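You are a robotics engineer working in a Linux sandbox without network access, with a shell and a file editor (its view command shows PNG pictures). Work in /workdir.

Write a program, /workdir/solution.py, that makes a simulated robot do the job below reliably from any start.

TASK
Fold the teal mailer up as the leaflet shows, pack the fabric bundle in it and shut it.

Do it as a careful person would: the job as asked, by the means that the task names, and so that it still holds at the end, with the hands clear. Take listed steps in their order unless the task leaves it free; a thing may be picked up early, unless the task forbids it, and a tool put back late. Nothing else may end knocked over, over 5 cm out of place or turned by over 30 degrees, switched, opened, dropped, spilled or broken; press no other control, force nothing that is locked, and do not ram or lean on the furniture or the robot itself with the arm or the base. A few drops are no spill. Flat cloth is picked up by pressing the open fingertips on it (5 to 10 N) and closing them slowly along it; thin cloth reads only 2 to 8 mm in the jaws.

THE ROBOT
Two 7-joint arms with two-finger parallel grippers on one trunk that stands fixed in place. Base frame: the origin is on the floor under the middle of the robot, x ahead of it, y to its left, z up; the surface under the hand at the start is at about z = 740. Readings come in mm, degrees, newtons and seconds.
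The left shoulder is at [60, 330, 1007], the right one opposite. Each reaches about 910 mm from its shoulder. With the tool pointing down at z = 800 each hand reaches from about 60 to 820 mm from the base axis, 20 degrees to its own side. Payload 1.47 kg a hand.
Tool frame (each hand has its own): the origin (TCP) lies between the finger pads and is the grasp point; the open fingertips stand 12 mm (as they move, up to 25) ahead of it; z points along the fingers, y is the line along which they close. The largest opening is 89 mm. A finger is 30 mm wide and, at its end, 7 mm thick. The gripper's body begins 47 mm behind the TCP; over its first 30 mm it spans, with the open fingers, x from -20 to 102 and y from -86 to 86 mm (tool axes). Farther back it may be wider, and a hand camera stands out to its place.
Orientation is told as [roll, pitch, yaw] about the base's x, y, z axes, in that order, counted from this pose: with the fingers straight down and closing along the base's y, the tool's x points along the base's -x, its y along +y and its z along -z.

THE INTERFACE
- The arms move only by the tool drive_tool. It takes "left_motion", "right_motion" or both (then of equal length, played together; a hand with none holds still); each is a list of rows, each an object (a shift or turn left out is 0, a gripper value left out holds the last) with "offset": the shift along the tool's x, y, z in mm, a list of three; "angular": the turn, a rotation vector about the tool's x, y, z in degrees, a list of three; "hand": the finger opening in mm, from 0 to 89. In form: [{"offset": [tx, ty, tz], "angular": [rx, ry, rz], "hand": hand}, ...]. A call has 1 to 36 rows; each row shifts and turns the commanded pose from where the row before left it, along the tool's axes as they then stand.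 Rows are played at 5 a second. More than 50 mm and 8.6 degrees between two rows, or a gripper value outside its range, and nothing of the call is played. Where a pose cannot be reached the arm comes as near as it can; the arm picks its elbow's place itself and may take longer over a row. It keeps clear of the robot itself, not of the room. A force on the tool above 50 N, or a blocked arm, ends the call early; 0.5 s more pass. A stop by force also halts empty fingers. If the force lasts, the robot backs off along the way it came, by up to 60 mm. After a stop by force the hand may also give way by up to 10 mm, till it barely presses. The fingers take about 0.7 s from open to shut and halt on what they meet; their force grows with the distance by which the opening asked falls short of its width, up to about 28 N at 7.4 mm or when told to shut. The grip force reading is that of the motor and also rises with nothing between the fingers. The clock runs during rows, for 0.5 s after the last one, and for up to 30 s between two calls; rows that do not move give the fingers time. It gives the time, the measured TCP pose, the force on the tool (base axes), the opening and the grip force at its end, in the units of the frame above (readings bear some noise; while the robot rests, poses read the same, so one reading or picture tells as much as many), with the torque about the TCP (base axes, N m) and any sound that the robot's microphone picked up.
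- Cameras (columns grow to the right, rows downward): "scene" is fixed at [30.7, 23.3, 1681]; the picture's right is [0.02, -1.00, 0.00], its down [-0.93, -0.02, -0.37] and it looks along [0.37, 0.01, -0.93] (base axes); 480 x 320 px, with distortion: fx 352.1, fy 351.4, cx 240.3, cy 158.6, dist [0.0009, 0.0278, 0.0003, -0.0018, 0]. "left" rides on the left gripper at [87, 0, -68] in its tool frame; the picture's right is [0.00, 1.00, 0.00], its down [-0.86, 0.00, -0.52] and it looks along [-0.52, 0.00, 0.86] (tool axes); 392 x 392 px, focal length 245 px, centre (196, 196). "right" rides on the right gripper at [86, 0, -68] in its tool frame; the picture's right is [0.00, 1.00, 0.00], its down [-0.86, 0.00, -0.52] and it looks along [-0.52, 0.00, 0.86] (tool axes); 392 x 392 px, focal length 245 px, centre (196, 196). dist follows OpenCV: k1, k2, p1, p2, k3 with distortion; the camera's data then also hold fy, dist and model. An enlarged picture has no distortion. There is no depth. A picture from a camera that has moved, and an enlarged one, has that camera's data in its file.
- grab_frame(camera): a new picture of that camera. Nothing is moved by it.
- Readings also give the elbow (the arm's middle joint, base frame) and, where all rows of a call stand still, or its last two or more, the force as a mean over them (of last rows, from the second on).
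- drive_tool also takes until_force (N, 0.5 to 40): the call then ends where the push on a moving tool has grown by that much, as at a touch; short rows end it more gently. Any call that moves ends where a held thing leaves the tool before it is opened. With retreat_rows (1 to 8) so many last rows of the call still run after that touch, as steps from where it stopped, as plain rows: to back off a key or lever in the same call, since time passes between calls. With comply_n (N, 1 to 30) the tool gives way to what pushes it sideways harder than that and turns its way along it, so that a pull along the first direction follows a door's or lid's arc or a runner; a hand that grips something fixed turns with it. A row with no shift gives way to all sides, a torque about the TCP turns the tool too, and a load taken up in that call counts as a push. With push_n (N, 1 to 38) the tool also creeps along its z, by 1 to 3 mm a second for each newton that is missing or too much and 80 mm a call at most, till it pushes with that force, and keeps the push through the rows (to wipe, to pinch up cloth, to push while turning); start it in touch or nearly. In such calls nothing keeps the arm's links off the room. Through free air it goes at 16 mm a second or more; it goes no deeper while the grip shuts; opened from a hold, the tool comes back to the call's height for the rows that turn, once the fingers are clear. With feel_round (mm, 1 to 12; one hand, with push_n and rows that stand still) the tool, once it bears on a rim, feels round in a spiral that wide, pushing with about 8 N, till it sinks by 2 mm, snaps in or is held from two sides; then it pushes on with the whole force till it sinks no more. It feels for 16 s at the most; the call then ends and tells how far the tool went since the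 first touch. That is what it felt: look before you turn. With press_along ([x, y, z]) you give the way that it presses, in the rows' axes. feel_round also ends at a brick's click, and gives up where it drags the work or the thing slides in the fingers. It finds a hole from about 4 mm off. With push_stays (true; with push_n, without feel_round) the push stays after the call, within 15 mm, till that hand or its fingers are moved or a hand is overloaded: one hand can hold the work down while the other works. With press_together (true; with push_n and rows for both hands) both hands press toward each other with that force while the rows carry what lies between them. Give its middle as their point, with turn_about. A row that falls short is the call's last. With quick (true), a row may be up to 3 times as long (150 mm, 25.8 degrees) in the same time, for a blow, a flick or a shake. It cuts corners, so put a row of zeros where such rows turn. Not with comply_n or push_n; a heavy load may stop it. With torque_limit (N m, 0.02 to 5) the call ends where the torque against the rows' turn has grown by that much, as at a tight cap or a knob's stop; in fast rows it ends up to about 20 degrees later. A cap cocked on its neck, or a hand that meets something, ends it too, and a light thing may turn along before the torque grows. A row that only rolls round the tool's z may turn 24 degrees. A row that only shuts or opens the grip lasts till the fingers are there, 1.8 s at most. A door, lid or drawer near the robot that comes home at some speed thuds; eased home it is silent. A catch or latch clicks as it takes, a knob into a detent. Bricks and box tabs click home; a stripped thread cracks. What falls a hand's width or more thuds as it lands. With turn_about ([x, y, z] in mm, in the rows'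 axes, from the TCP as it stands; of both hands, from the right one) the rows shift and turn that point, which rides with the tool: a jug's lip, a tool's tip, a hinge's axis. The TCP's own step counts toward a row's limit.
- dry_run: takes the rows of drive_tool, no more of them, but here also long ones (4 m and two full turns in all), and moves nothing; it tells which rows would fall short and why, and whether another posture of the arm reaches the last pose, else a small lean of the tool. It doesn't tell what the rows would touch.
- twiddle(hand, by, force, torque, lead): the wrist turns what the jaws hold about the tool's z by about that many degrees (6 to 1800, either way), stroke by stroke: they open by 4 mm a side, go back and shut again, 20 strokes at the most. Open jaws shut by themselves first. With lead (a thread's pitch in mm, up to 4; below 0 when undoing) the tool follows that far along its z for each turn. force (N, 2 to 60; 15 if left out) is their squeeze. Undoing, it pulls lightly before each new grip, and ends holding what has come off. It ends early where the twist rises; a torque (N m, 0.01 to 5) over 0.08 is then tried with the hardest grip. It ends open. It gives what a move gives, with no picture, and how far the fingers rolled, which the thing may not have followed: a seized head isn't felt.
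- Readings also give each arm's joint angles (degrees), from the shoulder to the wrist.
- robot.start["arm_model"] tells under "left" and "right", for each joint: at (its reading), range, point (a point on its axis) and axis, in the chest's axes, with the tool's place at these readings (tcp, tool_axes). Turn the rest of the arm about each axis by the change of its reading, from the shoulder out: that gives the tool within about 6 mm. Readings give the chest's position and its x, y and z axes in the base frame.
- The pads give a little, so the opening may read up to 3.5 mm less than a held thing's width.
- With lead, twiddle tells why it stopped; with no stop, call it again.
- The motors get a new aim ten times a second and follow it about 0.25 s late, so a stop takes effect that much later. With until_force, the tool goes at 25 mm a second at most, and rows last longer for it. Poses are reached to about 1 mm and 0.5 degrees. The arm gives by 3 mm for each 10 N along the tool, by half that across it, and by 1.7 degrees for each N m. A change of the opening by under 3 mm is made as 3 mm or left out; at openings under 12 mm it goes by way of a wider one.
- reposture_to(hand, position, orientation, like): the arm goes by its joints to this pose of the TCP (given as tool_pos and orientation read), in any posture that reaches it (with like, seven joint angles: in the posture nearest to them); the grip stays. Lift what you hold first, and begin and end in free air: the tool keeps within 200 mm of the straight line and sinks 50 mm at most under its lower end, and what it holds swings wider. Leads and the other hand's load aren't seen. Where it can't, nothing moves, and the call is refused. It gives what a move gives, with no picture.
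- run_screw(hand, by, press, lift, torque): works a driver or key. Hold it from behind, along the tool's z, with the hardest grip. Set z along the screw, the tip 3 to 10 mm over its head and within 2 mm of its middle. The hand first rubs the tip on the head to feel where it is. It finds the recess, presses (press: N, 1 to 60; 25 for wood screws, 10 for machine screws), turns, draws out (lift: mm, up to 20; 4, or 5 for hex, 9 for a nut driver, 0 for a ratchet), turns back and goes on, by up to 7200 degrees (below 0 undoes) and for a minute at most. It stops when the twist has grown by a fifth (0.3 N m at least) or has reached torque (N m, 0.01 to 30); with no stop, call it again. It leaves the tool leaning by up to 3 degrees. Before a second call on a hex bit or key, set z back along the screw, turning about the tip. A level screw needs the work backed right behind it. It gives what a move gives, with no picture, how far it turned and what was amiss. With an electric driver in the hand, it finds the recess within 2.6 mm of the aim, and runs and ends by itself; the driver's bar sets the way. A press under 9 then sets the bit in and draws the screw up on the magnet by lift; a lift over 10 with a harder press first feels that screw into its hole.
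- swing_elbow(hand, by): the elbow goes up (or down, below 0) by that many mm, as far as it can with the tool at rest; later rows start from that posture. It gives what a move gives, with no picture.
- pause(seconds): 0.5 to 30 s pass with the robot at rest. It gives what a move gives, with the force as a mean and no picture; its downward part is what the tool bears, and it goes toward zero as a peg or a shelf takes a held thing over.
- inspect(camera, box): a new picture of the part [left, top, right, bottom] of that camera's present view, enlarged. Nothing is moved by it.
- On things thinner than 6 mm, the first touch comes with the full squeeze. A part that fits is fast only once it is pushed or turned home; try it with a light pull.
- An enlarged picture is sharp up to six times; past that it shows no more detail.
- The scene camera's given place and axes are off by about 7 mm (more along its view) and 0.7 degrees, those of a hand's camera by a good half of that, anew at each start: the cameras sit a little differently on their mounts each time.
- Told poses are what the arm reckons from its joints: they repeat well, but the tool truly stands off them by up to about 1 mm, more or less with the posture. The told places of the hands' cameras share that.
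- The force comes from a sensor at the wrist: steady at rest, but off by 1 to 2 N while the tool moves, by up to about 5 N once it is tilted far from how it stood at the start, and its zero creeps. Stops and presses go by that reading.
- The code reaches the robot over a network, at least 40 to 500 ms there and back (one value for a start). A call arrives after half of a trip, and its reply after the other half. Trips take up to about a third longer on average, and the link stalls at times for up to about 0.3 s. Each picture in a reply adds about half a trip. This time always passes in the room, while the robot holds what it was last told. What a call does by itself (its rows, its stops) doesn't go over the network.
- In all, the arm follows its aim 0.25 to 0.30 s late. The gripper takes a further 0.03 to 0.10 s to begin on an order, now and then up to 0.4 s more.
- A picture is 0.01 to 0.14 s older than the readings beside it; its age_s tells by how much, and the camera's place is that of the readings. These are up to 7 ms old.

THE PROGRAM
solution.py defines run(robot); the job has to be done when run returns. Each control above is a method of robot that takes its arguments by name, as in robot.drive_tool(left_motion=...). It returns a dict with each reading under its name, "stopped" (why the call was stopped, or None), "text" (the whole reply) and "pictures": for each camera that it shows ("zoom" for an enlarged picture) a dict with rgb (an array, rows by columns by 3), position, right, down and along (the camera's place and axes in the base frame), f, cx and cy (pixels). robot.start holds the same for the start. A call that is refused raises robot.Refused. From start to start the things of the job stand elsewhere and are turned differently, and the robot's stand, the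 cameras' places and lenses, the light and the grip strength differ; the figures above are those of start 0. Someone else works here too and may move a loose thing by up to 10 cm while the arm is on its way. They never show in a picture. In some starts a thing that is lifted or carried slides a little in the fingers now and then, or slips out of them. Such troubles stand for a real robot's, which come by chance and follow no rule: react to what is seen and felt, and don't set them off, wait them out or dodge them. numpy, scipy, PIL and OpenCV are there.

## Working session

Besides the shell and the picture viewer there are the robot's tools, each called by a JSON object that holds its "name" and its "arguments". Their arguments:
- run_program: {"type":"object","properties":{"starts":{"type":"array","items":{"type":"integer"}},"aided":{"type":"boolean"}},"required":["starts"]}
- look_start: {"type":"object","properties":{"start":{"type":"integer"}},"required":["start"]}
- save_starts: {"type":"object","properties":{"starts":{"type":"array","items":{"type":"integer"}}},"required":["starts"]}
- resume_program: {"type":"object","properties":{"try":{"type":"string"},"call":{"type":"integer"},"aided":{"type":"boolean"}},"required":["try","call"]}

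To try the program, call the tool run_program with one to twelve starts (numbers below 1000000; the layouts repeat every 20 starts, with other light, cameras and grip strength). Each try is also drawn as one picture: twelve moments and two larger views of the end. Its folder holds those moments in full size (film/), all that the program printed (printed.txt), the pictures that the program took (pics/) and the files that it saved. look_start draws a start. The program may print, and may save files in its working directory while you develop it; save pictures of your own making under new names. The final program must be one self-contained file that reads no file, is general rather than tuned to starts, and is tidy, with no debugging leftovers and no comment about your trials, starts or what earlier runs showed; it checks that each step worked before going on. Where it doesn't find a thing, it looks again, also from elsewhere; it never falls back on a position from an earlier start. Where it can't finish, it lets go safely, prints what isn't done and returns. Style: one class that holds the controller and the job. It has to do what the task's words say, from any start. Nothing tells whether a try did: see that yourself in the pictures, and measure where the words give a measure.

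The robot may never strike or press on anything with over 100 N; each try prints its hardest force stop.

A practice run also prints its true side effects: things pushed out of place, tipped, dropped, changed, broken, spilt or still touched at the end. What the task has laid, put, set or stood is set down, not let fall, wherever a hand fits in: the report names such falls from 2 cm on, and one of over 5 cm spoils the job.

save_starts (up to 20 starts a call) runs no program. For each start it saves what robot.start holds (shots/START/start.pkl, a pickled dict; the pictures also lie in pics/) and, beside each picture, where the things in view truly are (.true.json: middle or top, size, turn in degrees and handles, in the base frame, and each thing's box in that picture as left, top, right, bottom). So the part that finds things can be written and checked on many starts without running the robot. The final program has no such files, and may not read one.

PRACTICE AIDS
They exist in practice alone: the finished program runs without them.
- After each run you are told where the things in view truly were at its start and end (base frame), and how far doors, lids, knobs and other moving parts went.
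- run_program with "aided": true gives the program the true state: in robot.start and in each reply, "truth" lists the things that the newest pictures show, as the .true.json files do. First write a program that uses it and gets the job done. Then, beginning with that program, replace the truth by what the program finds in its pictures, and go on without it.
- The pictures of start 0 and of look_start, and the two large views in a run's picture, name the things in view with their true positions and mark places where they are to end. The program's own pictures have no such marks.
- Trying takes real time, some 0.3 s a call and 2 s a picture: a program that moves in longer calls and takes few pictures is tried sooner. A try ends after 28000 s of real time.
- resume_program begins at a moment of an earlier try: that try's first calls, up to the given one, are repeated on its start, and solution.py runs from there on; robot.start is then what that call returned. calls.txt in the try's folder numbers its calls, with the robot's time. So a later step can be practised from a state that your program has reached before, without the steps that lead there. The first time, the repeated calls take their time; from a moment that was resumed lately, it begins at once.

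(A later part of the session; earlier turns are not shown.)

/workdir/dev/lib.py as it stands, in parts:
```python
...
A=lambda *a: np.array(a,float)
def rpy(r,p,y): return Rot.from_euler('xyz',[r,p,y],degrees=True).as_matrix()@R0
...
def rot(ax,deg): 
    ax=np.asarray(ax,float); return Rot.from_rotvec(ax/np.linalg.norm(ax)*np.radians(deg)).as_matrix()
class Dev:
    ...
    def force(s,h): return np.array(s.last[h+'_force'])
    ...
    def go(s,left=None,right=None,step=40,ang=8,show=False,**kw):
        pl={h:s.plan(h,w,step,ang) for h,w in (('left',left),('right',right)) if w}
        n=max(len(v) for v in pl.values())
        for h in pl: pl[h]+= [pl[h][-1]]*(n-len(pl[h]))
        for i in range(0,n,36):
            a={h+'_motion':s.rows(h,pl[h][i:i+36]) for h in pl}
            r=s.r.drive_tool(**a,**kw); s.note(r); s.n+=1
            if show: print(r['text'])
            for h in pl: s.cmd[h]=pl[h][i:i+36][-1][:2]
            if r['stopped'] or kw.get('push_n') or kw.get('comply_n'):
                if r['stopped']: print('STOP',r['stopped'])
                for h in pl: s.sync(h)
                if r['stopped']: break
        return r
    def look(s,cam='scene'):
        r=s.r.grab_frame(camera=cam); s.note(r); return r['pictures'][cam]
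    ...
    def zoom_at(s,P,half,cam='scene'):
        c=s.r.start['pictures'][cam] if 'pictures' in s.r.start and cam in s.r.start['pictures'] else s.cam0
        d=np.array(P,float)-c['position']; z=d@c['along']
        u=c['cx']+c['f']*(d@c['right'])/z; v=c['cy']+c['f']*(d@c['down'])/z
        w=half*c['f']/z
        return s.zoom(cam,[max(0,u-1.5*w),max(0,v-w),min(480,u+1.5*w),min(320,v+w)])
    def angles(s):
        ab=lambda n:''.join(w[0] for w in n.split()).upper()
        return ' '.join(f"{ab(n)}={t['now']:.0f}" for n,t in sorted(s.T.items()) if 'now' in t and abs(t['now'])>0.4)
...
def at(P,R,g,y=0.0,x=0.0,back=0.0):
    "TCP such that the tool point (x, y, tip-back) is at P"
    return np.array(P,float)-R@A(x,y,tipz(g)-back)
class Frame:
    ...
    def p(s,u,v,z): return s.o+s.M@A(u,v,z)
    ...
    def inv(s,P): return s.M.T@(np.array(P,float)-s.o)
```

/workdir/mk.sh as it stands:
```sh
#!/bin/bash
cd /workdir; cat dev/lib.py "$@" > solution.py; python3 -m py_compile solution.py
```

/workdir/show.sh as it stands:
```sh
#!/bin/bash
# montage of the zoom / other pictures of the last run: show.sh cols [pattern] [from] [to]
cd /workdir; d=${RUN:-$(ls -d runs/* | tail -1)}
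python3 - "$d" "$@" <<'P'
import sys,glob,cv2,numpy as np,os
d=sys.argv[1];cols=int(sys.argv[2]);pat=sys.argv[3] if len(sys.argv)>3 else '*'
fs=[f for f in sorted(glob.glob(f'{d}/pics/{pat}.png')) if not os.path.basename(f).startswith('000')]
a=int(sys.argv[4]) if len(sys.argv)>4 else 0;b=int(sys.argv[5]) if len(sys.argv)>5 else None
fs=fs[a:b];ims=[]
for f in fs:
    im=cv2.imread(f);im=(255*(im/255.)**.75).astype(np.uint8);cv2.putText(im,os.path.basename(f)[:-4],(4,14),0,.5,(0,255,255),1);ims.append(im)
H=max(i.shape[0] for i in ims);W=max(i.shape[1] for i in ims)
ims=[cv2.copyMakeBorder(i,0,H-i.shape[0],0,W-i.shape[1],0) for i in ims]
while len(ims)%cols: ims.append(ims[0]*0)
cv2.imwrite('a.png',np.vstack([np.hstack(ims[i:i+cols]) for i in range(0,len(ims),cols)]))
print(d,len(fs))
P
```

{"name": "run_program", "arguments": {"starts": [1], "aided": true}}

```text
start 1: the program ran to its end; ended at 81 s after 41 calls; force stops 0; side effects: club box is still touched; picture: runs/006_start1/film.png
truly, at the start (base frame, mm): teal mailer middle [352.0, 102.0, 741.0], turned -91.0 degrees; fabric bundle middle [412.0, -163.0, 755.0], turned 81.0 degrees; teal mailer inside top [356.0, 102.0, 743.0], turned -91.0 degrees; teal mailer right inner wall middle [348.0, -78.0, 741.0], turned to 0.0 degrees (shut 90.0, open 0.0); teal mailer right back ear middle [425.0, -23.0, 741.0], turned to 0.0 degrees (shut 90.0, open 0.0); teal mailer right wall top middle [348.0, -52.0, 741.0], turned to 0.0 degrees (shut 90.0, open 0.0); teal mailer right lid wing middle [504.0, -11.0, 741.0], turned to 0.0 degrees (shut 90.0, open 0.0); teal mailer right outer wall middle [349.0, -25.0, 741.0], turned to 0.0 degrees (shut 90.0, open 0.0); teal mailer left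 back ear middle [432.0, 223.0, 741.0], turned to 0.0 degrees (shut 90.0, open 0.0); teal mailer right front ear middle [273.0, -19.0, 741.0], turned to -0.0 degrees (shut 90.0, open 0.0); teal mailer back wall middle [430.0, 100.0, 741.0], turned to -0.0 degrees (shut 90.0, open 0.0); teal mailer left outer wall middle [355.0, 229.0, 741.0], turned to 0.0 degrees (shut 90.0, open 0.0); teal mailer left lid wing middle [510.0, 207.0, 741.0], turned to 0.0 degrees (shut 90.0, open 0.0); teal mailer left wall top middle [356.0, 256.0, 741.0], turned to 0.0 degrees (shut 90.0, open 0.0); teal mailer lid middle [506.0, 98.0, 741.0], turned to -0.0 degrees (shut 90.0, open 0.0); teal mailer left inner wall middle [357.0, 282.0, 741.0], turned to 0.0 degrees (shut 90.0, open 0.0)
truly, at the end (base frame, mm): teal mailer middle [357.0, 102.0, 741.0], turned -90.0 degrees; fabric bundle middle [412.0, -163.0, 755.0], turned 81.0 degrees; teal mailer inside top [361.0, 102.0, 743.0], turned -90.0 degrees; teal mailer left outer wall middle [357.0, 229.0, 742.0], turned to 0.0 degrees (shut 90.0, open 0.0); teal mailer left back ear middle [433.0, 225.0, 742.0], turned to 0.0 degrees (shut 90.0, open 0.0); teal mailer left wall top middle [357.0, 255.0, 742.0], turned to -0.0 degrees (shut 90.0, open 0.0); teal mailer front wall middle [279.0, 102.0, 742.0], turned to 1.1 degrees (shut 90.0, open 0.0); teal mailer left inner wall middle [357.0, 282.0, 742.0], turned to -0.0 degrees (shut 90.0, open 0.0); teal mailer right front ear middle [280.0, -22.0, 742.0], turned to 0.0 degrees (shut 90.0, open 0.0); teal mailer left front ear middle [281.0, 225.0, 742.0], turned to 0.0 degrees (shut 90.0, open 0.0); teal mailer back wall middle [434.0, 101.0, 741.0], turned to 0.0 degrees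 (shut 90.0, open 0.0); teal mailer left lid wing middle [512.0, 210.0, 741.0], turned to 0.0 degrees (shut 90.0, open 0.0); teal mailer right outer wall middle [357.0, -25.0, 742.0], turned to -0.0 degrees (shut 90.0, open 0.0); teal mailer lid middle [510.0, 101.0, 742.0], turned to -0.0 degrees (shut 90.0, open 0.0); teal mailer right wall top middle [356.0, -52.0, 742.0], turned to -0.0 degrees (shut 90.0, open 0.0); teal mailer right inner wall middle [356.0, -79.0, 742.0], turned to -0.0 degrees (shut 90.0, open 0.0)
truly, parts that move: teal mailer right inner wall turns from 90 (shut) to 0 (open) degrees: 0 at the start, 0 to 0 on the way, -0 at the end; teal mailer right back ear turns from 90 (shut) to 0 (open) degrees: 0 at the start, 0 to 0 on the way, -0 at the end; teal mailer right wall top turns from 90 (shut) to 0 (open) degrees: 0 at the start, 0 to 0 on the way, -0 at the end; teal mailer right lid wing turns from 90 (shut) to 0 (open) degrees: 0 at the start, 0 to 0 on the way, 0 at the end; teal mailer right outer wall turns from 90 (shut) to 0 (open) degrees: 0 at the start, 0 to 0 on the way, -0 at the end; teal mailer left back ear turns from 90 (shut) to 0 (open) degrees: 0 at the start, 0 to 0 on the way, 0 at the end; teal mailer right front ear turns from 90 (shut) to 0 (open) degrees: -0 at the start, -0 to -0 on the way, 0 at the end; teal mailer back wall turns from 90 (shut) to 0 (open) degrees: -0 at the start, -0 to -0 on the way, 0 at the end
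[-5.   2.  17.2]
-94 [-4.  -1.9  1. ]
30 21.8 [-104.3  -60.5   44.9] F[-0.3 -0.3 -0.4] [357.0, 102.0, 741.0] FW=1
push -75 24.1 [-90.8 -60.2  48.5] F[-0.1  0.  -0.1] [357.0, 102.0, 741.0] FW=1
   free 26.3 [-130.4  -60.1   48. ] F[ 0.2 -0.4  0.2] [357.0, 102.0, 741.0] FW=1
push -56 30.6 [-71.1 -60.2  48.1] F[ 0.  -0.1  0.2] [357.0, 102.0, 741.0] FW=1
   free 33.0 [-130.5  -60.7   48.3] F[ 0.2 -0.3  0. ] [357.0, 102.0, 741.0] FW=1
push -45 37.8 [-60.6 -60.1  48.5] F[-0.1 -0.3  0.1] [357.0, 102.0, 741.0] FW=1
   free 40.3 [-130.4  -59.9   48.1] F[ 0.1 -0.3  0.1] [357.0, 102.0, 741.0] FW=1
push -35 45.5 [-50.3 -60.7  48.5] F[-0.1 -0.4  0.4] [357.0, 102.0, 741.0] FW=1
   free 48.3 [-130.2  -60.5   48.4] F[-0.2  0.2  0.1] [357.0, 102.0, 741.0] FW=1
push -20 53.9 [-35.5 -60.3  47.2] F[-0.2  0.1  0.1] [357.0, 102.0, 741.0] FW=1
   free 56.8 [-130.9  -60.8   47.7] F[-0.5 -0.2  0.1] [357.0, 102.0, 741.0] FW=1
wait 59.5 [-130.7  -60.4   47.3] F[-0.1  0.1  0.4] [357.0, 102.0, 741.0] FW=1
```

```bash
cd /workdir; ./show.sh 3 '*' 3 9
```

```text
runs/006_start1 6
```

View /workdir/a.png

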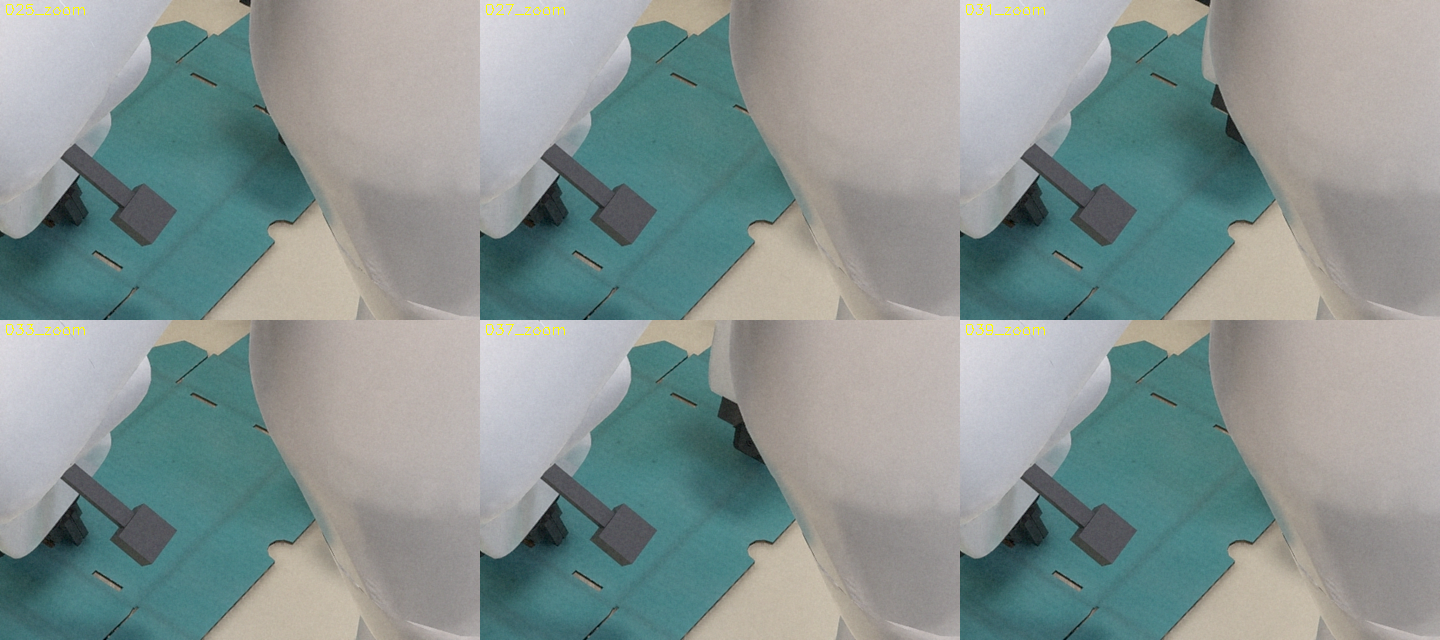

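```bash
cd /workdir; python3 -m pip list 2>/dev/null | head -40; which gcc g++ cc; cat >> dev/lib.py <<'E'
PIV={'back wall':(54,0),'front wall':(-54,0),'left back ear':(78.2,99.8),'right back ear':(78.2,-99.8),'left front ear':(-78.2,99.8),'right front ear':(-78.2,-99.8),
 'left inner wall':(0,157),'right inner wall':(0,-157),'left lid wing':(151.7,92),'right lid wing':(151.7,-92),'left outer wall':(0,103.2),'right outer wall':(0,-103.2),
 'left wall top':(0,150.2),'right wall top':(0,-150.2),'lid':(101,0),'tuck flap':(205.7,0)}
def true_frame(T):
    a=np.array([PIV[n] for n in T if n in PIV]+[(0,0)]);b=np.array([T[n]['pivot'][:2] for n in T if n in PIV]+[T['teal mailer']['centre'][:2]])
    a0,b0=a-a.mean(0),b-b.mean(0)
    y=np.arctan2((a0[:,0]*b0[:,1]-a0[:,1]*b0[:,0]).sum(),(a0*b0).sum())
    c=b.mean(0)-np.array([[np.cos(y),-np.sin(y)],[np.sin(y),np.cos(y)]])@a.mean(0)
    return Frame(c[0],c[1],np.degrees(y))
E
cat > dev/e4.py <<'E'
def run(robot):
    d=Dev(robot); F=true_frame(d.T)
    def st(tag):
        d.look('left')
        print(tag,d.last['t'],*[f"{F.inv(d.last[h+'_tool_pos'])} F{d.force(h)}" for h in ('right',)],d.T['teal mailer']['centre'],d.angles())
    Rl=rot(F.M[:,0],-20)@F.R(0,0,90)
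    Rl=F.R(0,0,0)
    d.go(left=[(at(F.p(30,62,60),Rl,70),Rl,70),(at(F.p(30,62,12),Rl,70),None)],right=[(F.p(-100,-80,120),F.R(0,0,0),0)])
    d.go(left=[(at(F.p(30,62,-4),Rl,70),None),(None,None,None,2)],step=3); print(d.force('left'))
    R=F.R(0,0,0)
    P=lambda u,z: at(F.p(u,-75,z),R,0,x=-15)
    d.go(right=[(P(-110,40),R),(P(-110,6),None)])
    d.go(right=[(P(-110,.3),None,None,2),(P(-99,.3),None,None,3),(None,None,None,2)],step=4)
    u=-99
    while d.force('right')[0]>-4 and u<-94:
        u+=1; d.go(right=[(P(u,.3),None),(None,None,None,2)])
    print(u,d.force('right'))
    L=-54-u
    way=[(P(-54-L*np.cos(np.radians(a)),.3+L*np.sin(np.radians(a))),None) for a in range(3,31,3)]
    d.go(right=way+[(None,None,None,2)]); st('30')
    for uu in (-75,-56,-45,-35,-20):
        d.go(right=[(P(uu,24),None),(None,None,None,2)],step=10); st(f'push {uu}')
        d.go(right=[(P(-105,24),None)],step=25); st('   free')
        d.go(right=[(P(-105,15),None),(P(-90,15),None)],step=15)
    d.go(right=[(P(-115,24),None)])
    robot.pause(seconds=10); st('wait')
E
./mk.sh dev/e4.py
```

```text
which: no gcc in (/usr/local/sbin:/usr/local/bin:/usr/sbin:/usr/bin:/sbin:/bin)
which: no g++ in (/usr/local/sbin:/usr/local/bin:/usr/sbin:/usr/bin:/sbin:/bin)
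which: no cc in (/usr/local/sbin:/usr/local/bin:/usr/sbin:/usr/bin:/sbin:/bin)
```

{"name": "run_program", "arguments": {"starts": [14,6], "aided": true}}

```text
start 14: the program ran to its end; ended at 62 s after 37 calls; force stops 0; side effects: club box is still touched; picture: runs/007_start14/film.png
truly, at the start (base frame, mm): teal mailer middle [391.0, 93.0, 741.0], turned -93.0 degrees; fabric bundle middle [498.0, -133.0, 755.0], turned 166.0 degrees; teal mailer inside top [395.0, 93.0, 743.0], turned -93.0 degrees; teal mailer left back ear middle [474.0, 212.0, 741.0], turned to 0.0 degrees (shut 90.0, open 0.0); teal mailer left wall top middle [400.0, 247.0, 741.0], turned to 0.0 degrees (shut 90.0, open 0.0); teal mailer left outer wall middle [398.0, 220.0, 741.0], turned to 0.0 degrees (shut 90.0, open 0.0); teal mailer left inner wall middle [401.0, 273.0, 741.0], turned to 0.0 degrees (shut 90.0, open 0.0); teal mailer left lid wing middle [552.0, 194.0, 741.0], turned to 0.0 degrees (shut 90.0, open 0.0); teal mailer back wall middle [469.0, 89.0, 741.0], turned to -0.0 degrees (shut 90.0, open 0.0); teal mailer left front ear middle [322.0, 220.0, 741.0], turned to -0.0 degrees (shut 90.0, open 0.0); teal mailer lid middle [545.0, 85.0, 741.0], turned to -0.0 degrees (shut 90.0, open 0.0); teal mailer tuck flap middle [617.0, 81.0, 741.0], turned to -0.0 degrees (shut 90.0, open 0.0); teal mailer front wall middle [314.0, 97.0, 741.0], turned to 0.0 degrees (shut 90.0, open 0.0); teal mailer right inner wall middle [382.0, -87.0, 741.0], turned to 0.0 degrees (shut 90.0, open 0.0); teal mailer right wall top middle [383.0, -60.0, 741.0], turned to 0.0 degrees (shut 90.0, open 0.0); teal mailer right outer wall middle [385.0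, -34.0, 741.0], turned to 0.0 degrees (shut 90.0, open 0.0)
truly, at the end (base frame, mm): teal mailer middle [394.0, 92.0, 741.0], turned -92.0 degrees; fabric bundle middle [498.0, -133.0, 755.0], turned 166.0 degrees; teal mailer inside top [398.0, 92.0, 743.0], turned -92.0 degrees; teal mailer left outer wall middle [400.0, 219.0, 742.0], turned to 0.0 degrees (shut 90.0, open 0.0); teal mailer left back ear middle [476.0, 212.0, 742.0], turned to 0.0 degrees (shut 90.0, open 0.0); teal mailer back wall middle [472.0, 89.0, 741.0], turned to 0.0 degrees (shut 90.0, open 0.0); teal mailer right front ear middle [313.0, -27.0, 742.0], turned to -0.0 degrees (shut 90.0, open 0.0); teal mailer left wall top middle [401.0, 246.0, 742.0], turned to -0.0 degrees (shut 90.0, open 0.0); teal mailer front wall middle [317.0, 96.0, 742.0], turned to 1.1 degrees (shut 90.0, open 0.0); teal mailer left inner wall middle [402.0, 272.0, 742.0], turned to -0.0 degrees (shut 90.0, open 0.0); teal mailer left front ear middle [323.0, 219.0, 742.0], turned to 0.0 degrees (shut 90.0, open 0.0); teal mailer left lid wing middle [554.0, 194.0, 741.0], turned to 0.0 degrees (shut 90.0, open 0.0); teal mailer lid middle [547.0, 86.0, 742.0], turned to -0.0 degrees (shut 90.0, open 0.0); teal mailer right outer wall middle [389.0, -35.0, 742.0], turned to 0.0 degrees (shut 90.0, open 0.0); teal mailer right wall top middle [388.0, -61.0, 742.0], turned to -0.0 degrees (shut 90.0, open 0.0); teal mailer right inner wall middle [386.0, -88.0, 742.0], turned to -0.0 degrees (shut 90.0, open 0.0)
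truly, parts that move: teal mailer left back ear turns from 90 (shut) to 0 (open) degrees: 0 at the start, 0 to 0 on the way, 0 at the end; teal mailer left wall top turns from 90 (shut) to 0 (open) degrees: 0 at the start, 0 to 0 on the way, -0 at the end; teal mailer left outer wall turns from 90 (shut) to 0 (open) degrees: 0 at the start, 0 to 0 on the way, 0 at the end; teal mailer left inner wall turns from 90 (shut) to 0 (open) degrees: 0 at the start, 0 to 0 on the way, -0 at the end; teal mailer left lid wing turns from 90 (shut) to 0 (open) degrees: 0 at the start, 0 to 0 on the way, 0 at the end; teal mailer back wall turns from 90 (shut) to 0 (open) degrees: -0 at the start, -0 to -0 on the way, 0 at the end; teal mailer left front ear turns from 90 (shut) to 0 (open) degrees: -0 at the start, -0 to -0 on the way, 0 at the end; teal mailer lid turns from 90 (shut) to 0 (open) degrees: -0 at the start, -0 to -0 on the way, -0 at the end
[-4.7  2.3 15.5]
-96 [-4.1 -1.4  1.1]
30 16.9 [-106.   -74.4   45.9] F[-0.1  0.2 -0.1] [394.0, 93.0, 741.0] FW=1
push -75 19.3 [-90.1 -75.   49. ] F[-0.3  0.1 -0.3] [394.0, 93.0, 741.0] FW=1
   free 21.2 [-120.4  -74.3   48.6] F[ 0.2 -0.5 -0.1] [394.0, 93.0, 741.0] FW=1
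push -56 25.3 [-71.1 -74.6  48.4] F[-0.4  0.3  0. ] [394.0, 92.0, 741.0] FW=1
   free 27.3 [-120.1  -74.7   48.5] F[0.  0.2 0.1] [394.0, 92.0, 741.0] FW=1
push -45 31.6 [-59.7 -74.9  48.5] F[ 0.  -0.2 -0.2] [394.0, 92.0, 741.0] FW=1
   free 33.8 [-120.6  -74.8   48.3] F[-0.3 -0.2 -0.1] [394.0, 92.0, 741.0] FW=1
push -35 38.4 [-50.1 -74.1  48.8] F[-0.4 -0.2 -0.2] [394.0, 92.0, 741.0] FW=1
   free 40.5 [-120.3  -75.3   48.8] F[ 0.  -0.1 -0.1] [394.0, 92.0, 741.0] FW=1
push -20 45.3 [-35.2 -74.5  48.1] F[-0.2  0.2 -0.1] [394.0, 92.0, 741.0] FW=1
   free 47.7 [-120.1  -75.2   48.3] F[-0.1 -0.1  0. ] [394.0, 92.0, 741.0] FW=1
wait 50.8 [-129.7  -75.4   47.9] F[-0.2  0.1  0.1] [394.0, 92.0, 741.0] FW=1

start 6: the program ran to its end; ended at 61 s after 39 calls; force stops 0; side effects: club box is still touched; picture: runs/007_start6/film.png
truly, at the start (base frame, mm): teal mailer middle [442.0, 117.0, 741.0], turned -90.0 degrees; fabric bundle middle [401.0, -162.0, 755.0], turned 103.0 degrees; teal mailer inside top [446.0, 117.0, 743.0], turned -90.0 degrees; teal mailer right inner wall middle [441.0, -63.0, 741.0], turned to 0.0 degrees (shut 90.0, open 0.0); teal mailer right wall top middle [441.0, -37.0, 741.0], turned to 0.0 degrees (shut 90.0, open 0.0); teal mailer right outer wall middle [441.0, -10.0, 741.0], turned to 0.0 degrees (shut 90.0, open 0.0); teal mailer right back ear middle [517.0, -6.0, 741.0], turned to 0.0 degrees (shut 90.0, open 0.0); teal mailer right front ear middle [365.0, -6.0, 741.0], turned to -0.0 degrees (shut 90.0, open 0.0); teal mailer left outer wall middle [442.0, 244.0, 741.0], turned to 0.0 degrees (shut 90.0, open 0.0); teal mailer left wall top middle [442.0, 271.0, 741.0], turned to 0.0 degrees (shut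 90.0, open 0.0); teal mailer left inner wall middle [442.0, 297.0, 741.0], turned to 0.0 degrees (shut 90.0, open 0.0); teal mailer left back ear middle [518.0, 240.0, 741.0], turned to 0.0 degrees (shut 90.0, open 0.0); teal mailer left front ear middle [366.0, 241.0, 741.0], turned to -0.0 degrees (shut 90.0, open 0.0); teal mailer right lid wing middle [596.0, 8.0, 741.0], turned to 0.0 degrees (shut 90.0, open 0.0); teal mailer back wall middle [519.0, 117.0, 741.0], turned to -0.0 degrees (shut 90.0, open 0.0); teal mailer left lid wing middle [597.0, 225.0, 741.0], turned to 0.0 degrees (shut 90.0, open 0.0)
truly, at the end (base frame, mm): teal mailer middle [446.0, 116.0, 741.0], turned -89.0 degrees; fabric bundle middle [401.0, -162.0, 755.0], turned 103.0 degrees; teal mailer inside top [450.0, 117.0, 743.0], turned -89.0 degrees; teal mailer left outer wall middle [444.0, 243.0, 742.0], turned to 0.0 degrees (shut 90.0, open 0.0); teal mailer left back ear middle [520.0, 241.0, 742.0], turned to 0.0 degrees (shut 90.0, open 0.0); teal mailer back wall middle [524.0, 118.0, 741.0], turned to 0.0 degrees (shut 90.0, open 0.0); teal mailer right front ear middle [373.0, -8.0, 742.0], turned to 0.0 degrees (shut 90.0, open 0.0); teal mailer left wall top middle [443.0, 270.0, 742.0], turned to -0.0 degrees (shut 90.0, open 0.0); teal mailer front wall middle [369.0, 115.0, 742.0], turned to 1.0 degrees (shut 90.0, open 0.0); teal mailer left inner wall middle [443.0, 297.0, 742.0], turned to -0.0 degrees (shut 90.0, open 0.0); teal mailer left front ear middle [368.0, 238.0, 742.0], turned to 0.0 degrees (shut 90.0, open 0.0); teal mailer left lid wing middle [599.0, 228.0, 741.0], turned to 0.0 degrees (shut 90.0, open 0.0); teal mailer lid middle [600.0, 120.0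, 742.0], turned to -0.0 degrees (shut 90.0, open 0.0); teal mailer right outer wall middle [449.0, -10.0, 742.0], turned to 0.0 degrees (shut 90.0, open 0.0); teal mailer right wall top middle [450.0, -37.0, 742.0], turned to -0.0 degrees (shut 90.0, open 0.0); teal mailer right inner wall middle [450.0, -64.0, 742.0], turned to -0.0 degrees (shut 90.0, open 0.0)
truly, parts that move: teal mailer right inner wall turns from 90 (shut) to 0 (open) degrees: 0 at the start, 0 to 0 on the way, -0 at the end; teal mailer right wall top turns from 90 (shut) to 0 (open) degrees: 0 at the start, 0 to 0 on the way, -0 at the end; teal mailer right outer wall turns from 90 (shut) to 0 (open) degrees: 0 at the start, 0 to 0 on the way, 0 at the end; teal mailer right back ear turns from 90 (shut) to 0 (open) degrees: 0 at the start, 0 to 0 on the way, 0 at the end; teal mailer right front ear turns from 90 (shut) to 0 (open) degrees: -0 at the start, -0 to -0 on the way, 0 at the end; teal mailer left outer wall turns from 90 (shut) to 0 (open) degrees: 0 at the start, 0 to 0 on the way, 0 at the end; teal mailer left wall top turns from 90 (shut) to 0 (open) degrees: 0 at the start, 0 to 0 on the way, -0 at the end; teal mailer left inner wall turns from 90 (shut) to 0 (open) degrees: 0 at the start, 0 to 0 on the way, -0 at the end
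[-6.2  1.  15.9]
-94 [-4.2 -1.4  0.7]
30 18.7 [-103.1  -74.7   44.8] F[ 0.2 -0.2 -0.1] [446.0, 116.0, 741.0] FW=1
push -75 20.7 [-89.2 -74.9  48.7] F[ 0.  -0.1  0.1] [446.0, 116.0, 741.0] FW=1
   free 22.4 [-119.6  -74.9   48.8] F[ 0.5 -0.4 -0.1] [446.0, 116.0, 741.0] FW=1
push -56 26.2 [-70.7 -75.4  49. ] F[ 0.1 -0.1 -0.3] [446.0, 116.0, 741.0] FW=1
   free 27.9 [-120.1  -75.1   49.7] F[ 0.1 -0.6 -0.2] [446.0, 116.0, 741.0] FW=1
push -45 31.9 [-59.6 -75.1  49.5] F[ 0.   0.3 -0.3] [446.0, 116.0, 741.0] FW=1
   free 33.7 [-119.8  -74.8   48.7] F[ 0.1 -0.3 -0.5] [446.0, 116.0, 741.0] FW=1
push -35 38.1 [-49.8 -75.4  48.8] F[ 0.1 -0.2 -0.2] [446.0, 116.0, 741.0] FW=1
   free 39.8 [-119.2  -75.1   49.5] F[ 0.2 -0.3 -0.2] [446.0, 116.0, 741.0] FW=1
push -20 44.4 [-34.5 -75.   49.3] F[-0.1 -0.2 -0.3] [446.0, 116.0, 741.0] FW=1
   free 46.4 [-119.3  -75.    48.9] F[ 0.1 -0.4 -0.1] [446.0, 116.0, 741.0] FW=1
wait 49.4 [-129.6  -75.1   48.6] F[ 0.  -0.3 -0.2] [446.0, 116.0, 741.0] FW=1
```

```bash
cd /workdir; ./show.sh 4 '*' 1 9
```

```text
runs/007_start6 8
```

View /workdir/a.png

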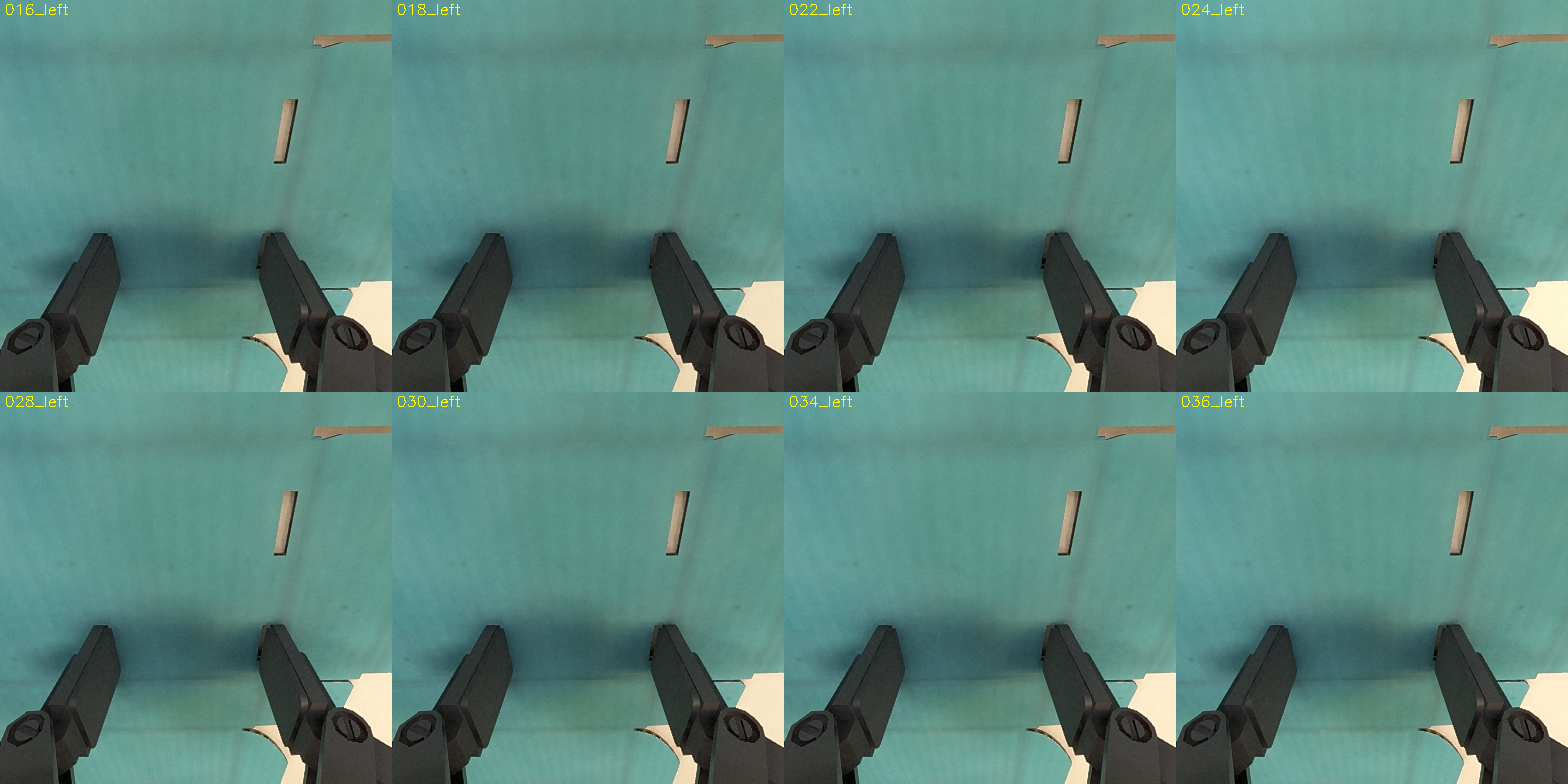

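```bash
cd /workdir; cat > dev/e5.py <<'E'
def run(robot):
    d=Dev(robot); F=true_frame(d.T)
    def st(tag,pic=True):
        if pic: d.zoom_at(F.p(-50,-20,20),120)
        print(tag,*[f"{F.inv(d.last[h+'_tool_pos'])} F{d.force(h)}" for h in ('right',)],*((d.T['teal mailer']['centre'],d.T['teal mailer']['tilt'],d.angles()) if pic else ()))
    Rl=F.R(0,0,180); Rl=F.R(0,0,90)
    Rl=F.R(0,0,180)
    d.go(left=[(at(F.p(90,60,160),Rl,70),F.R(0,0,90),70),(at(F.p(90,30,60),Rl,70),Rl,70),(at(F.p(90,30,12),Rl,70),None)],right=[(F.p(-100,-120,120),F.R(0,0,-90),50)])
    d.go(left=[(at(F.p(90,30,-5),Rl,70),None),(None,None,None,2)],step=4); print(d.force('left'))
    R=rot(F.M[:,1],-4)@F.R(0,0,-90)
    g=60
    P=lambda u,z: at(F.p(u,-40,z),R,g,y=-g/2)
    d.go(right=[(P(-110,40),R,g),(P(-110,6),None)])
    d.go(right=[(P(-110,.5),None,None,2),(P(-98,.5),None,None,3),(None,None,None,2)],step=4)
    u=-98
    while d.force('right')[0]>-8 and u<-90:
        u+=1; d.go(right=[(P(u,.5),None),(None,None,None,2)])
    st(f'{u}')
    for z,du in ((2,0),(4,0),(7,.3),(11,1),(16,2.5),(22,5.5)):
        d.go(right=[(P(u+du,z),None),(None,None,None,2)],step=3); st(f'z{z}',z in (7,22))
    if d.T['front wall']['now']<10: return
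    for uu in (-75,-56,-45,-35,-20):
        d.go(right=[(P(uu,24),None),(None,None,None,2)],step=10); st(f'push {uu}')
        d.go(right=[(P(-105,24),None)],step=25); st('   free')
        d.go(right=[(P(-105,15),None),(P(-90,15),None)],step=15)
    d.go(right=[(P(-115,24),None)])
    robot.pause(seconds=5); st('wait')
E
./mk.sh dev/e5.py
```

```text
(no output)
```

{"name": "run_program", "arguments": {"starts": [14], "aided": true}}

```text
start 14: the program ran to its end; ended at 38 s after 21 calls; force stops 0; side effects: club box back is still touched; club box lid is still touched; picture: runs/008_start14/film.png
truly, at the start (base frame, mm): teal mailer middle [391.0, 93.0, 741.0], turned -93.0 degrees; fabric bundle middle [498.0, -133.0, 755.0], turned 166.0 degrees; teal mailer inside top [395.0, 93.0, 743.0], turned -93.0 degrees; teal mailer left back ear middle [474.0, 212.0, 741.0], turned to 0.0 degrees (shut 90.0, open 0.0); teal mailer left wall top middle [400.0, 247.0, 741.0], turned to 0.0 degrees (shut 90.0, open 0.0); teal mailer left outer wall middle [398.0, 220.0, 741.0], turned to 0.0 degrees (shut 90.0, open 0.0); teal mailer left inner wall middle [401.0, 273.0, 741.0], turned to 0.0 degrees (shut 90.0, open 0.0); teal mailer left lid wing middle [552.0, 194.0, 741.0], turned to 0.0 degrees (shut 90.0, open 0.0); teal mailer back wall middle [469.0, 89.0, 741.0], turned to -0.0 degrees (shut 90.0, open 0.0); teal mailer left front ear middle [322.0, 220.0, 741.0], turned to -0.0 degrees (shut 90.0, open 0.0); teal mailer lid middle [545.0, 85.0, 741.0], turned to -0.0 degrees (shut 90.0, open 0.0); teal mailer tuck flap middle [617.0, 81.0, 741.0], turned to -0.0 degrees (shut 90.0, open 0.0); teal mailer front wall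 middle [314.0, 97.0, 741.0], turned to 0.0 degrees (shut 90.0, open 0.0); teal mailer right inner wall middle [382.0, -87.0, 741.0], turned to 0.0 degrees (shut 90.0, open 0.0); teal mailer right wall top middle [383.0, -60.0, 741.0], turned to 0.0 degrees (shut 90.0, open 0.0); teal mailer right outer wall middle [385.0, -34.0, 741.0], turned to 0.0 degrees (shut 90.0, open 0.0)
truly, at the end (base frame, mm): teal mailer middle [392.0, 93.0, 742.0], turned -93.0 degrees; fabric bundle middle [498.0, -133.0, 755.0], turned 166.0 degrees; teal mailer inside top [396.0, 93.0, 743.0], turned -93.0 degrees; teal mailer back wall middle [470.0, 89.0, 741.0], turned to -0.0 degrees (shut 90.0, open 0.0); teal mailer lid middle [545.0, 85.0, 741.0], turned to 0.1 degrees (shut 90.0, open 0.0); teal mailer left back ear middle [475.0, 212.0, 742.0], turned to 0.1 degrees (shut 90.0, open 0.0); teal mailer right front ear middle [309.0, -26.0, 742.0], turned to -0.0 degrees (shut 90.0, open 0.0); teal mailer left lid wing middle [553.0, 193.0, 742.0], turned to 0.1 degrees (shut 90.0, open 0.0); teal mailer front wall middle [315.0, 97.0, 742.0], turned to -0.0 degrees (shut 90.0, open 0.0); teal mailer right outer wall middle [385.0, -34.0, 742.0], turned to -0.0 degrees (shut 90.0, open 0.0); teal mailer left outer wall middle [399.0, 220.0, 742.0], turned to 0.0 degrees (shut 90.0, open 0.0); teal mailer right wall top middle [384.0, -61.0, 742.0], turned to -0.0 degrees (shut 90.0, open 0.0); teal mailer tuck flap middle [618.0, 81.0, 742.0], turned to -0.0 degrees (shut 90.0, open 0.0); teal mailer right inner wall middle [383.0, -87.0, 742.0], turned to -0.0 degrees (shut 90.0, open 0.0); teal mailer right lid wing middle [541.0, -24.0, 742.0], turned to 0.1 degrees (shut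 90.0, open 0.0); teal mailer right back ear middle [462.0, -34.0, 742.0], turned to 0.1 degrees (shut 90.0, open 0.0)
truly, parts that move: teal mailer left back ear turns from 90 (shut) to 0 (open) degrees: 0 at the start, 0 to 0.1 on the way, 0.1 at the end; teal mailer left wall top turns from 90 (shut) to 0 (open) degrees: 0 at the start, 0 to 0 on the way, -0 at the end; teal mailer left outer wall turns from 90 (shut) to 0 (open) degrees: 0 at the start, 0 to 0 on the way, 0 at the end; teal mailer left inner wall turns from 90 (shut) to 0 (open) degrees: 0 at the start, 0 to 0 on the way, 0 at the end; teal mailer left lid wing turns from 90 (shut) to 0 (open) degrees: 0 at the start, 0 to 0.1 on the way, 0.1 at the end; teal mailer back wall turns from 90 (shut) to 0 (open) degrees: -0 at the start, -0 to -0 on the way, -0 at the end; teal mailer left front ear turns from 90 (shut) to 0 (open) degrees: -0 at the start, -0 to -0 on the way, -0 at the end; teal mailer lid turns from 90 (shut) to 0 (open) degrees: -0 at the start, -0 to 0.1 on the way, 0.1 at the end
[-4.8  1.3 15.2]
-90 [-71.5 -81.6  86.7] F[-0.1  0.1 -0.4] [392.0, 93.0, 742.0] 0 
z2 [-71.8 -81.7  88. ] F[-0.2  0.   0. ]
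z4 [-71.9 -82.   90. ] F[-0.4  0.  -0.2]
z7 [-71.2 -81.8  92.9] F[-0.3 -0.1 -0.1] [392.0, 93.0, 742.0] 0 
z11 [-71.2 -81.8  92.9] F[-0.3  0.   0. ]
z16 [-71.2 -81.8  92.9] F[-0.1  0.1  0. ]
z22 [-71.2 -81.8  92.9] F[-0.2 -0.1  0. ] [392.0, 93.0, 742.0] 0
```

```bash
cd /workdir; ./show.sh 3 '*' 0 6
```

```text
runs/008_start14 3
```

View /workdir/a.png

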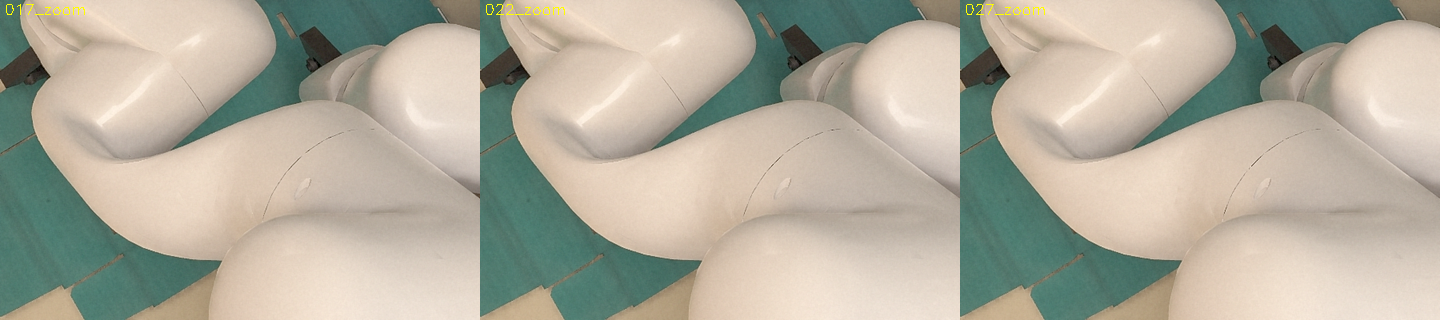

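```bash
cd /workdir; python3 - <<'E'
s=open('dev/lib.py').read()
s=s.replace("            if show: print(r['text'])\n","            if show: print(r['text'])\n            for l in r['text'].split('\\n'):\n                if ('reach' in l or 'sound' in l or 'click' in l or 'short' in l) : print('!!',l[:170])\n")
open('dev/lib.py','w').write(s)
E
cat > dev/e6.py <<'E'
def run(robot):
    d=Dev(robot); F=true_frame(d.T)
    def st(tag,pic=True):
        if pic: d.look('right')
        print(tag,*[f"{F.inv(d.last[h+'_tool_pos'])} F{d.force(h)} g{d.last[h+'_opening']} {d.last[h+'_finger_force']}" for h in ('right',)],*((d.T['teal mailer']['centre'],d.T['teal mailer']['tilt'],d.angles()) if pic else ()))
    v=-45
    def pose(u,z,roll,g):
        R=rot(F.M[:,1],roll)@F.R(0,0,-90)
        return at(F.p(u,v,z),R,g,y=g/2+(4 if roll>0 else 0))+(F.M[:,0]*4 if roll>0 else 0),R,g
    d.go(left=[(A(400,380,950),rpy(0,0,60))],right=[pose(-44,60,-3,62),pose(-44,10,-3,62)])
    d.go(right=[pose(-44,-1,-3,62),(None,None,None,2)],step=4); st('press')
    d.go(right=[pose(-44,-1,-3,57),(None,None,None,2)]); st('57',0)
    d.go(right=[pose(-44,-1,-3,54),(None,None,None,2)]); st('54',0)
    for r,g in ((3,54),(9,54),(16,54),(25,51)):
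        d.go(right=[pose(-45,-1,r,g),(None,None,None,2)],ang=2); st(f'roll {r}')
    if d.T['front wall']['now']<10: return
    d.go(right=[pose(-46,-1,25,g) for g in (46,41,36,31,26)]+[(None,None,None,2)]); st('g26')
    d.go(right=[pose(-46,-1,25,g) for g in (36,46,60,75)]+[(None,None,None,2)]); st('free')
    d.go(right=[pose(-46,-1,25,g) for g in (60,46,36,26,20,15,10)]+[(None,None,None,2)]); st('g10')
    d.go(right=[pose(-46,-1,25,g) for g in (20,36,46,60,75)]+[(None,None,None,2)]); st('free')
    robot.pause(seconds=5); st('wait')
    d.go(right=[pose(-46,-1,25,g) for g in (60,46,36,26,20,15,10)]+[pose(-46,-1,45,10),(None,None,None,2)],ang=4); st('45')
    d.go(right=[pose(-46,-1,45,g) for g in (20,36,46,60,75)]+[(None,None,None,2)]); st('free')
E
./mk.sh dev/e6.py
```

```text
(no output)
```

{"name": "run_program", "arguments": {"starts": [14], "aided": true}}

```text
start 14: the program ran to its end; ended at 21 s after 13 calls; force stops 0; side effects: club box is still touched; picture: runs/009_start14/film.png
truly, at the start (base frame, mm): teal mailer middle [391.0, 93.0, 741.0], turned -93.0 degrees; fabric bundle middle [498.0, -133.0, 755.0], turned 166.0 degrees; teal mailer inside top [395.0, 93.0, 743.0], turned -93.0 degrees; teal mailer left back ear middle [474.0, 212.0, 741.0], turned to 0.0 degrees (shut 90.0, open 0.0); teal mailer left wall top middle [400.0, 247.0, 741.0], turned to 0.0 degrees (shut 90.0, open 0.0); teal mailer left outer wall middle [398.0, 220.0, 741.0], turned to 0.0 degrees (shut 90.0, open 0.0); teal mailer left inner wall middle [401.0, 273.0, 741.0], turned to 0.0 degrees (shut 90.0, open 0.0); teal mailer left lid wing middle [552.0, 194.0, 741.0], turned to 0.0 degrees (shut 90.0, open 0.0); teal mailer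 back wall middle [469.0, 89.0, 741.0], turned to -0.0 degrees (shut 90.0, open 0.0); teal mailer left front ear middle [322.0, 220.0, 741.0], turned to -0.0 degrees (shut 90.0, open 0.0); teal mailer lid middle [545.0, 85.0, 741.0], turned to -0.0 degrees (shut 90.0, open 0.0); teal mailer tuck flap middle [617.0, 81.0, 741.0], turned to -0.0 degrees (shut 90.0, open 0.0); teal mailer front wall middle [314.0, 97.0, 741.0], turned to 0.0 degrees (shut 90.0, open 0.0); teal mailer right inner wall middle [382.0, -87.0, 741.0], turned to 0.0 degrees (shut 90.0, open 0.0); teal mailer right wall top middle [383.0, -60.0, 741.0], turned to 0.0 degrees (shut 90.0, open 0.0); teal mailer right outer wall middle [385.0, -34.0, 741.0], turned to 0.0 degrees (shut 90.0, open 0.0)
truly, at the end (base frame, mm): teal mailer middle [392.0, 93.0, 741.0], turned -93.0 degrees; fabric bundle middle [498.0, -133.0, 755.0], turned 166.0 degrees; teal mailer inside top [396.0, 93.0, 743.0], turned -93.0 degrees; teal mailer front wall middle [315.0, 97.0, 742.0], turned to 0.7 degrees (shut 90.0, open 0.0); teal mailer right front ear middle [309.0, -26.0, 742.0], turned to 0.0 degrees (shut 90.0, open 0.0); teal mailer right outer wall middle [385.0, -34.0, 742.0], turned to 0.0 degrees (shut 90.0, open 0.0); teal mailer right wall top middle [384.0, -61.0, 742.0], turned to -0.0 degrees (shut 90.0, open 0.0); teal mailer back wall middle [469.0, 89.0, 742.0], turned to -0.0 degrees (shut 90.0, open 0.0); teal mailer right inner wall middle [382.0, -87.0, 742.0], turned to -0.0 degrees (shut 90.0, open 0.0); teal mailer left front ear middle [322.0, 220.0, 742.0], turned to -0.0 degrees (shut 90.0, open 0.0); teal mailer left outer wall middle [398.0, 220.0, 742.0], turned to 0.0 degrees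 (shut 90.0, open 0.0); teal mailer left wall top middle [400.0, 247.0, 742.0], turned to -0.0 degrees (shut 90.0, open 0.0); teal mailer left back ear middle [474.0, 212.0, 742.0], turned to 0.0 degrees (shut 90.0, open 0.0); teal mailer lid middle [545.0, 85.0, 741.0], turned to 0.0 degrees (shut 90.0, open 0.0); teal mailer right lid wing middle [541.0, -24.0, 741.0], turned to 0.0 degrees (shut 90.0, open 0.0); teal mailer left inner wall middle [401.0, 273.0, 742.0], turned to -0.0 degrees (shut 90.0, open 0.0)
truly, parts that move: teal mailer left back ear turns from 90 (shut) to 0 (open) degrees: 0 at the start, 0 to 0 on the way, 0 at the end; teal mailer left wall top turns from 90 (shut) to 0 (open) degrees: 0 at the start, 0 to 0 on the way, -0 at the end; teal mailer left outer wall turns from 90 (shut) to 0 (open) degrees: 0 at the start, 0 to 0 on the way, 0 at the end; teal mailer left inner wall turns from 90 (shut) to 0 (open) degrees: 0 at the start, 0 to 0 on the way, -0 at the end; teal mailer left lid wing turns from 90 (shut) to 0 (open) degrees: 0 at the start, 0 to 0 on the way, 0 at the end; teal mailer back wall turns from 90 (shut) to 0 (open) degrees: -0 at the start, -0 to -0 on the way, -0 at the end; teal mailer left front ear turns from 90 (shut) to 0 (open) degrees: -0 at the start, -0 to -0 on the way, -0 at the end; teal mailer lid turns from 90 (shut) to 0 (open) degrees: -0 at the start, -0 to -0 on the way, 0 at the end
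press [-76.2 -44.4  21.4] F[-1.8 -3.5  8.3] g63.2 2.4 [391.0, 93.0, 741.0] 0 
57 [-76.2 -43.5  22.2] F[-5.4 -2.4  9.6] g59.3 3.9
54 [-73.7 -42.9  23.1] F[-4.  -1.1  7.6] g55.1 2.7
roll 3 [-69.7 -43.   25.3] F[0.4 0.7 4.7] g54.3 1.1 [393.0, 93.0, 741.0] 0 FW=1
roll 9 [-67.6 -43.2  28.3] F[0.8 0.6 4.9] g54.3 1.1 [393.0, 93.0, 741.0] 0 FW=1
roll 16 [-62.9 -42.9  30.8] F[1.4 1.2 3.8] g54.3 0.9 [393.0, 93.0, 741.0] 0 FW=1
roll 25 [-57.4 -43.6  33.4] F[1.2 0.5 2.7] g51.2 0.1 [392.0, 93.0, 741.0] 0 FW=1
```

```bash
cd /workdir; ./show.sh 4 '*' 0 12
```

```text
runs/009_start14 5
```

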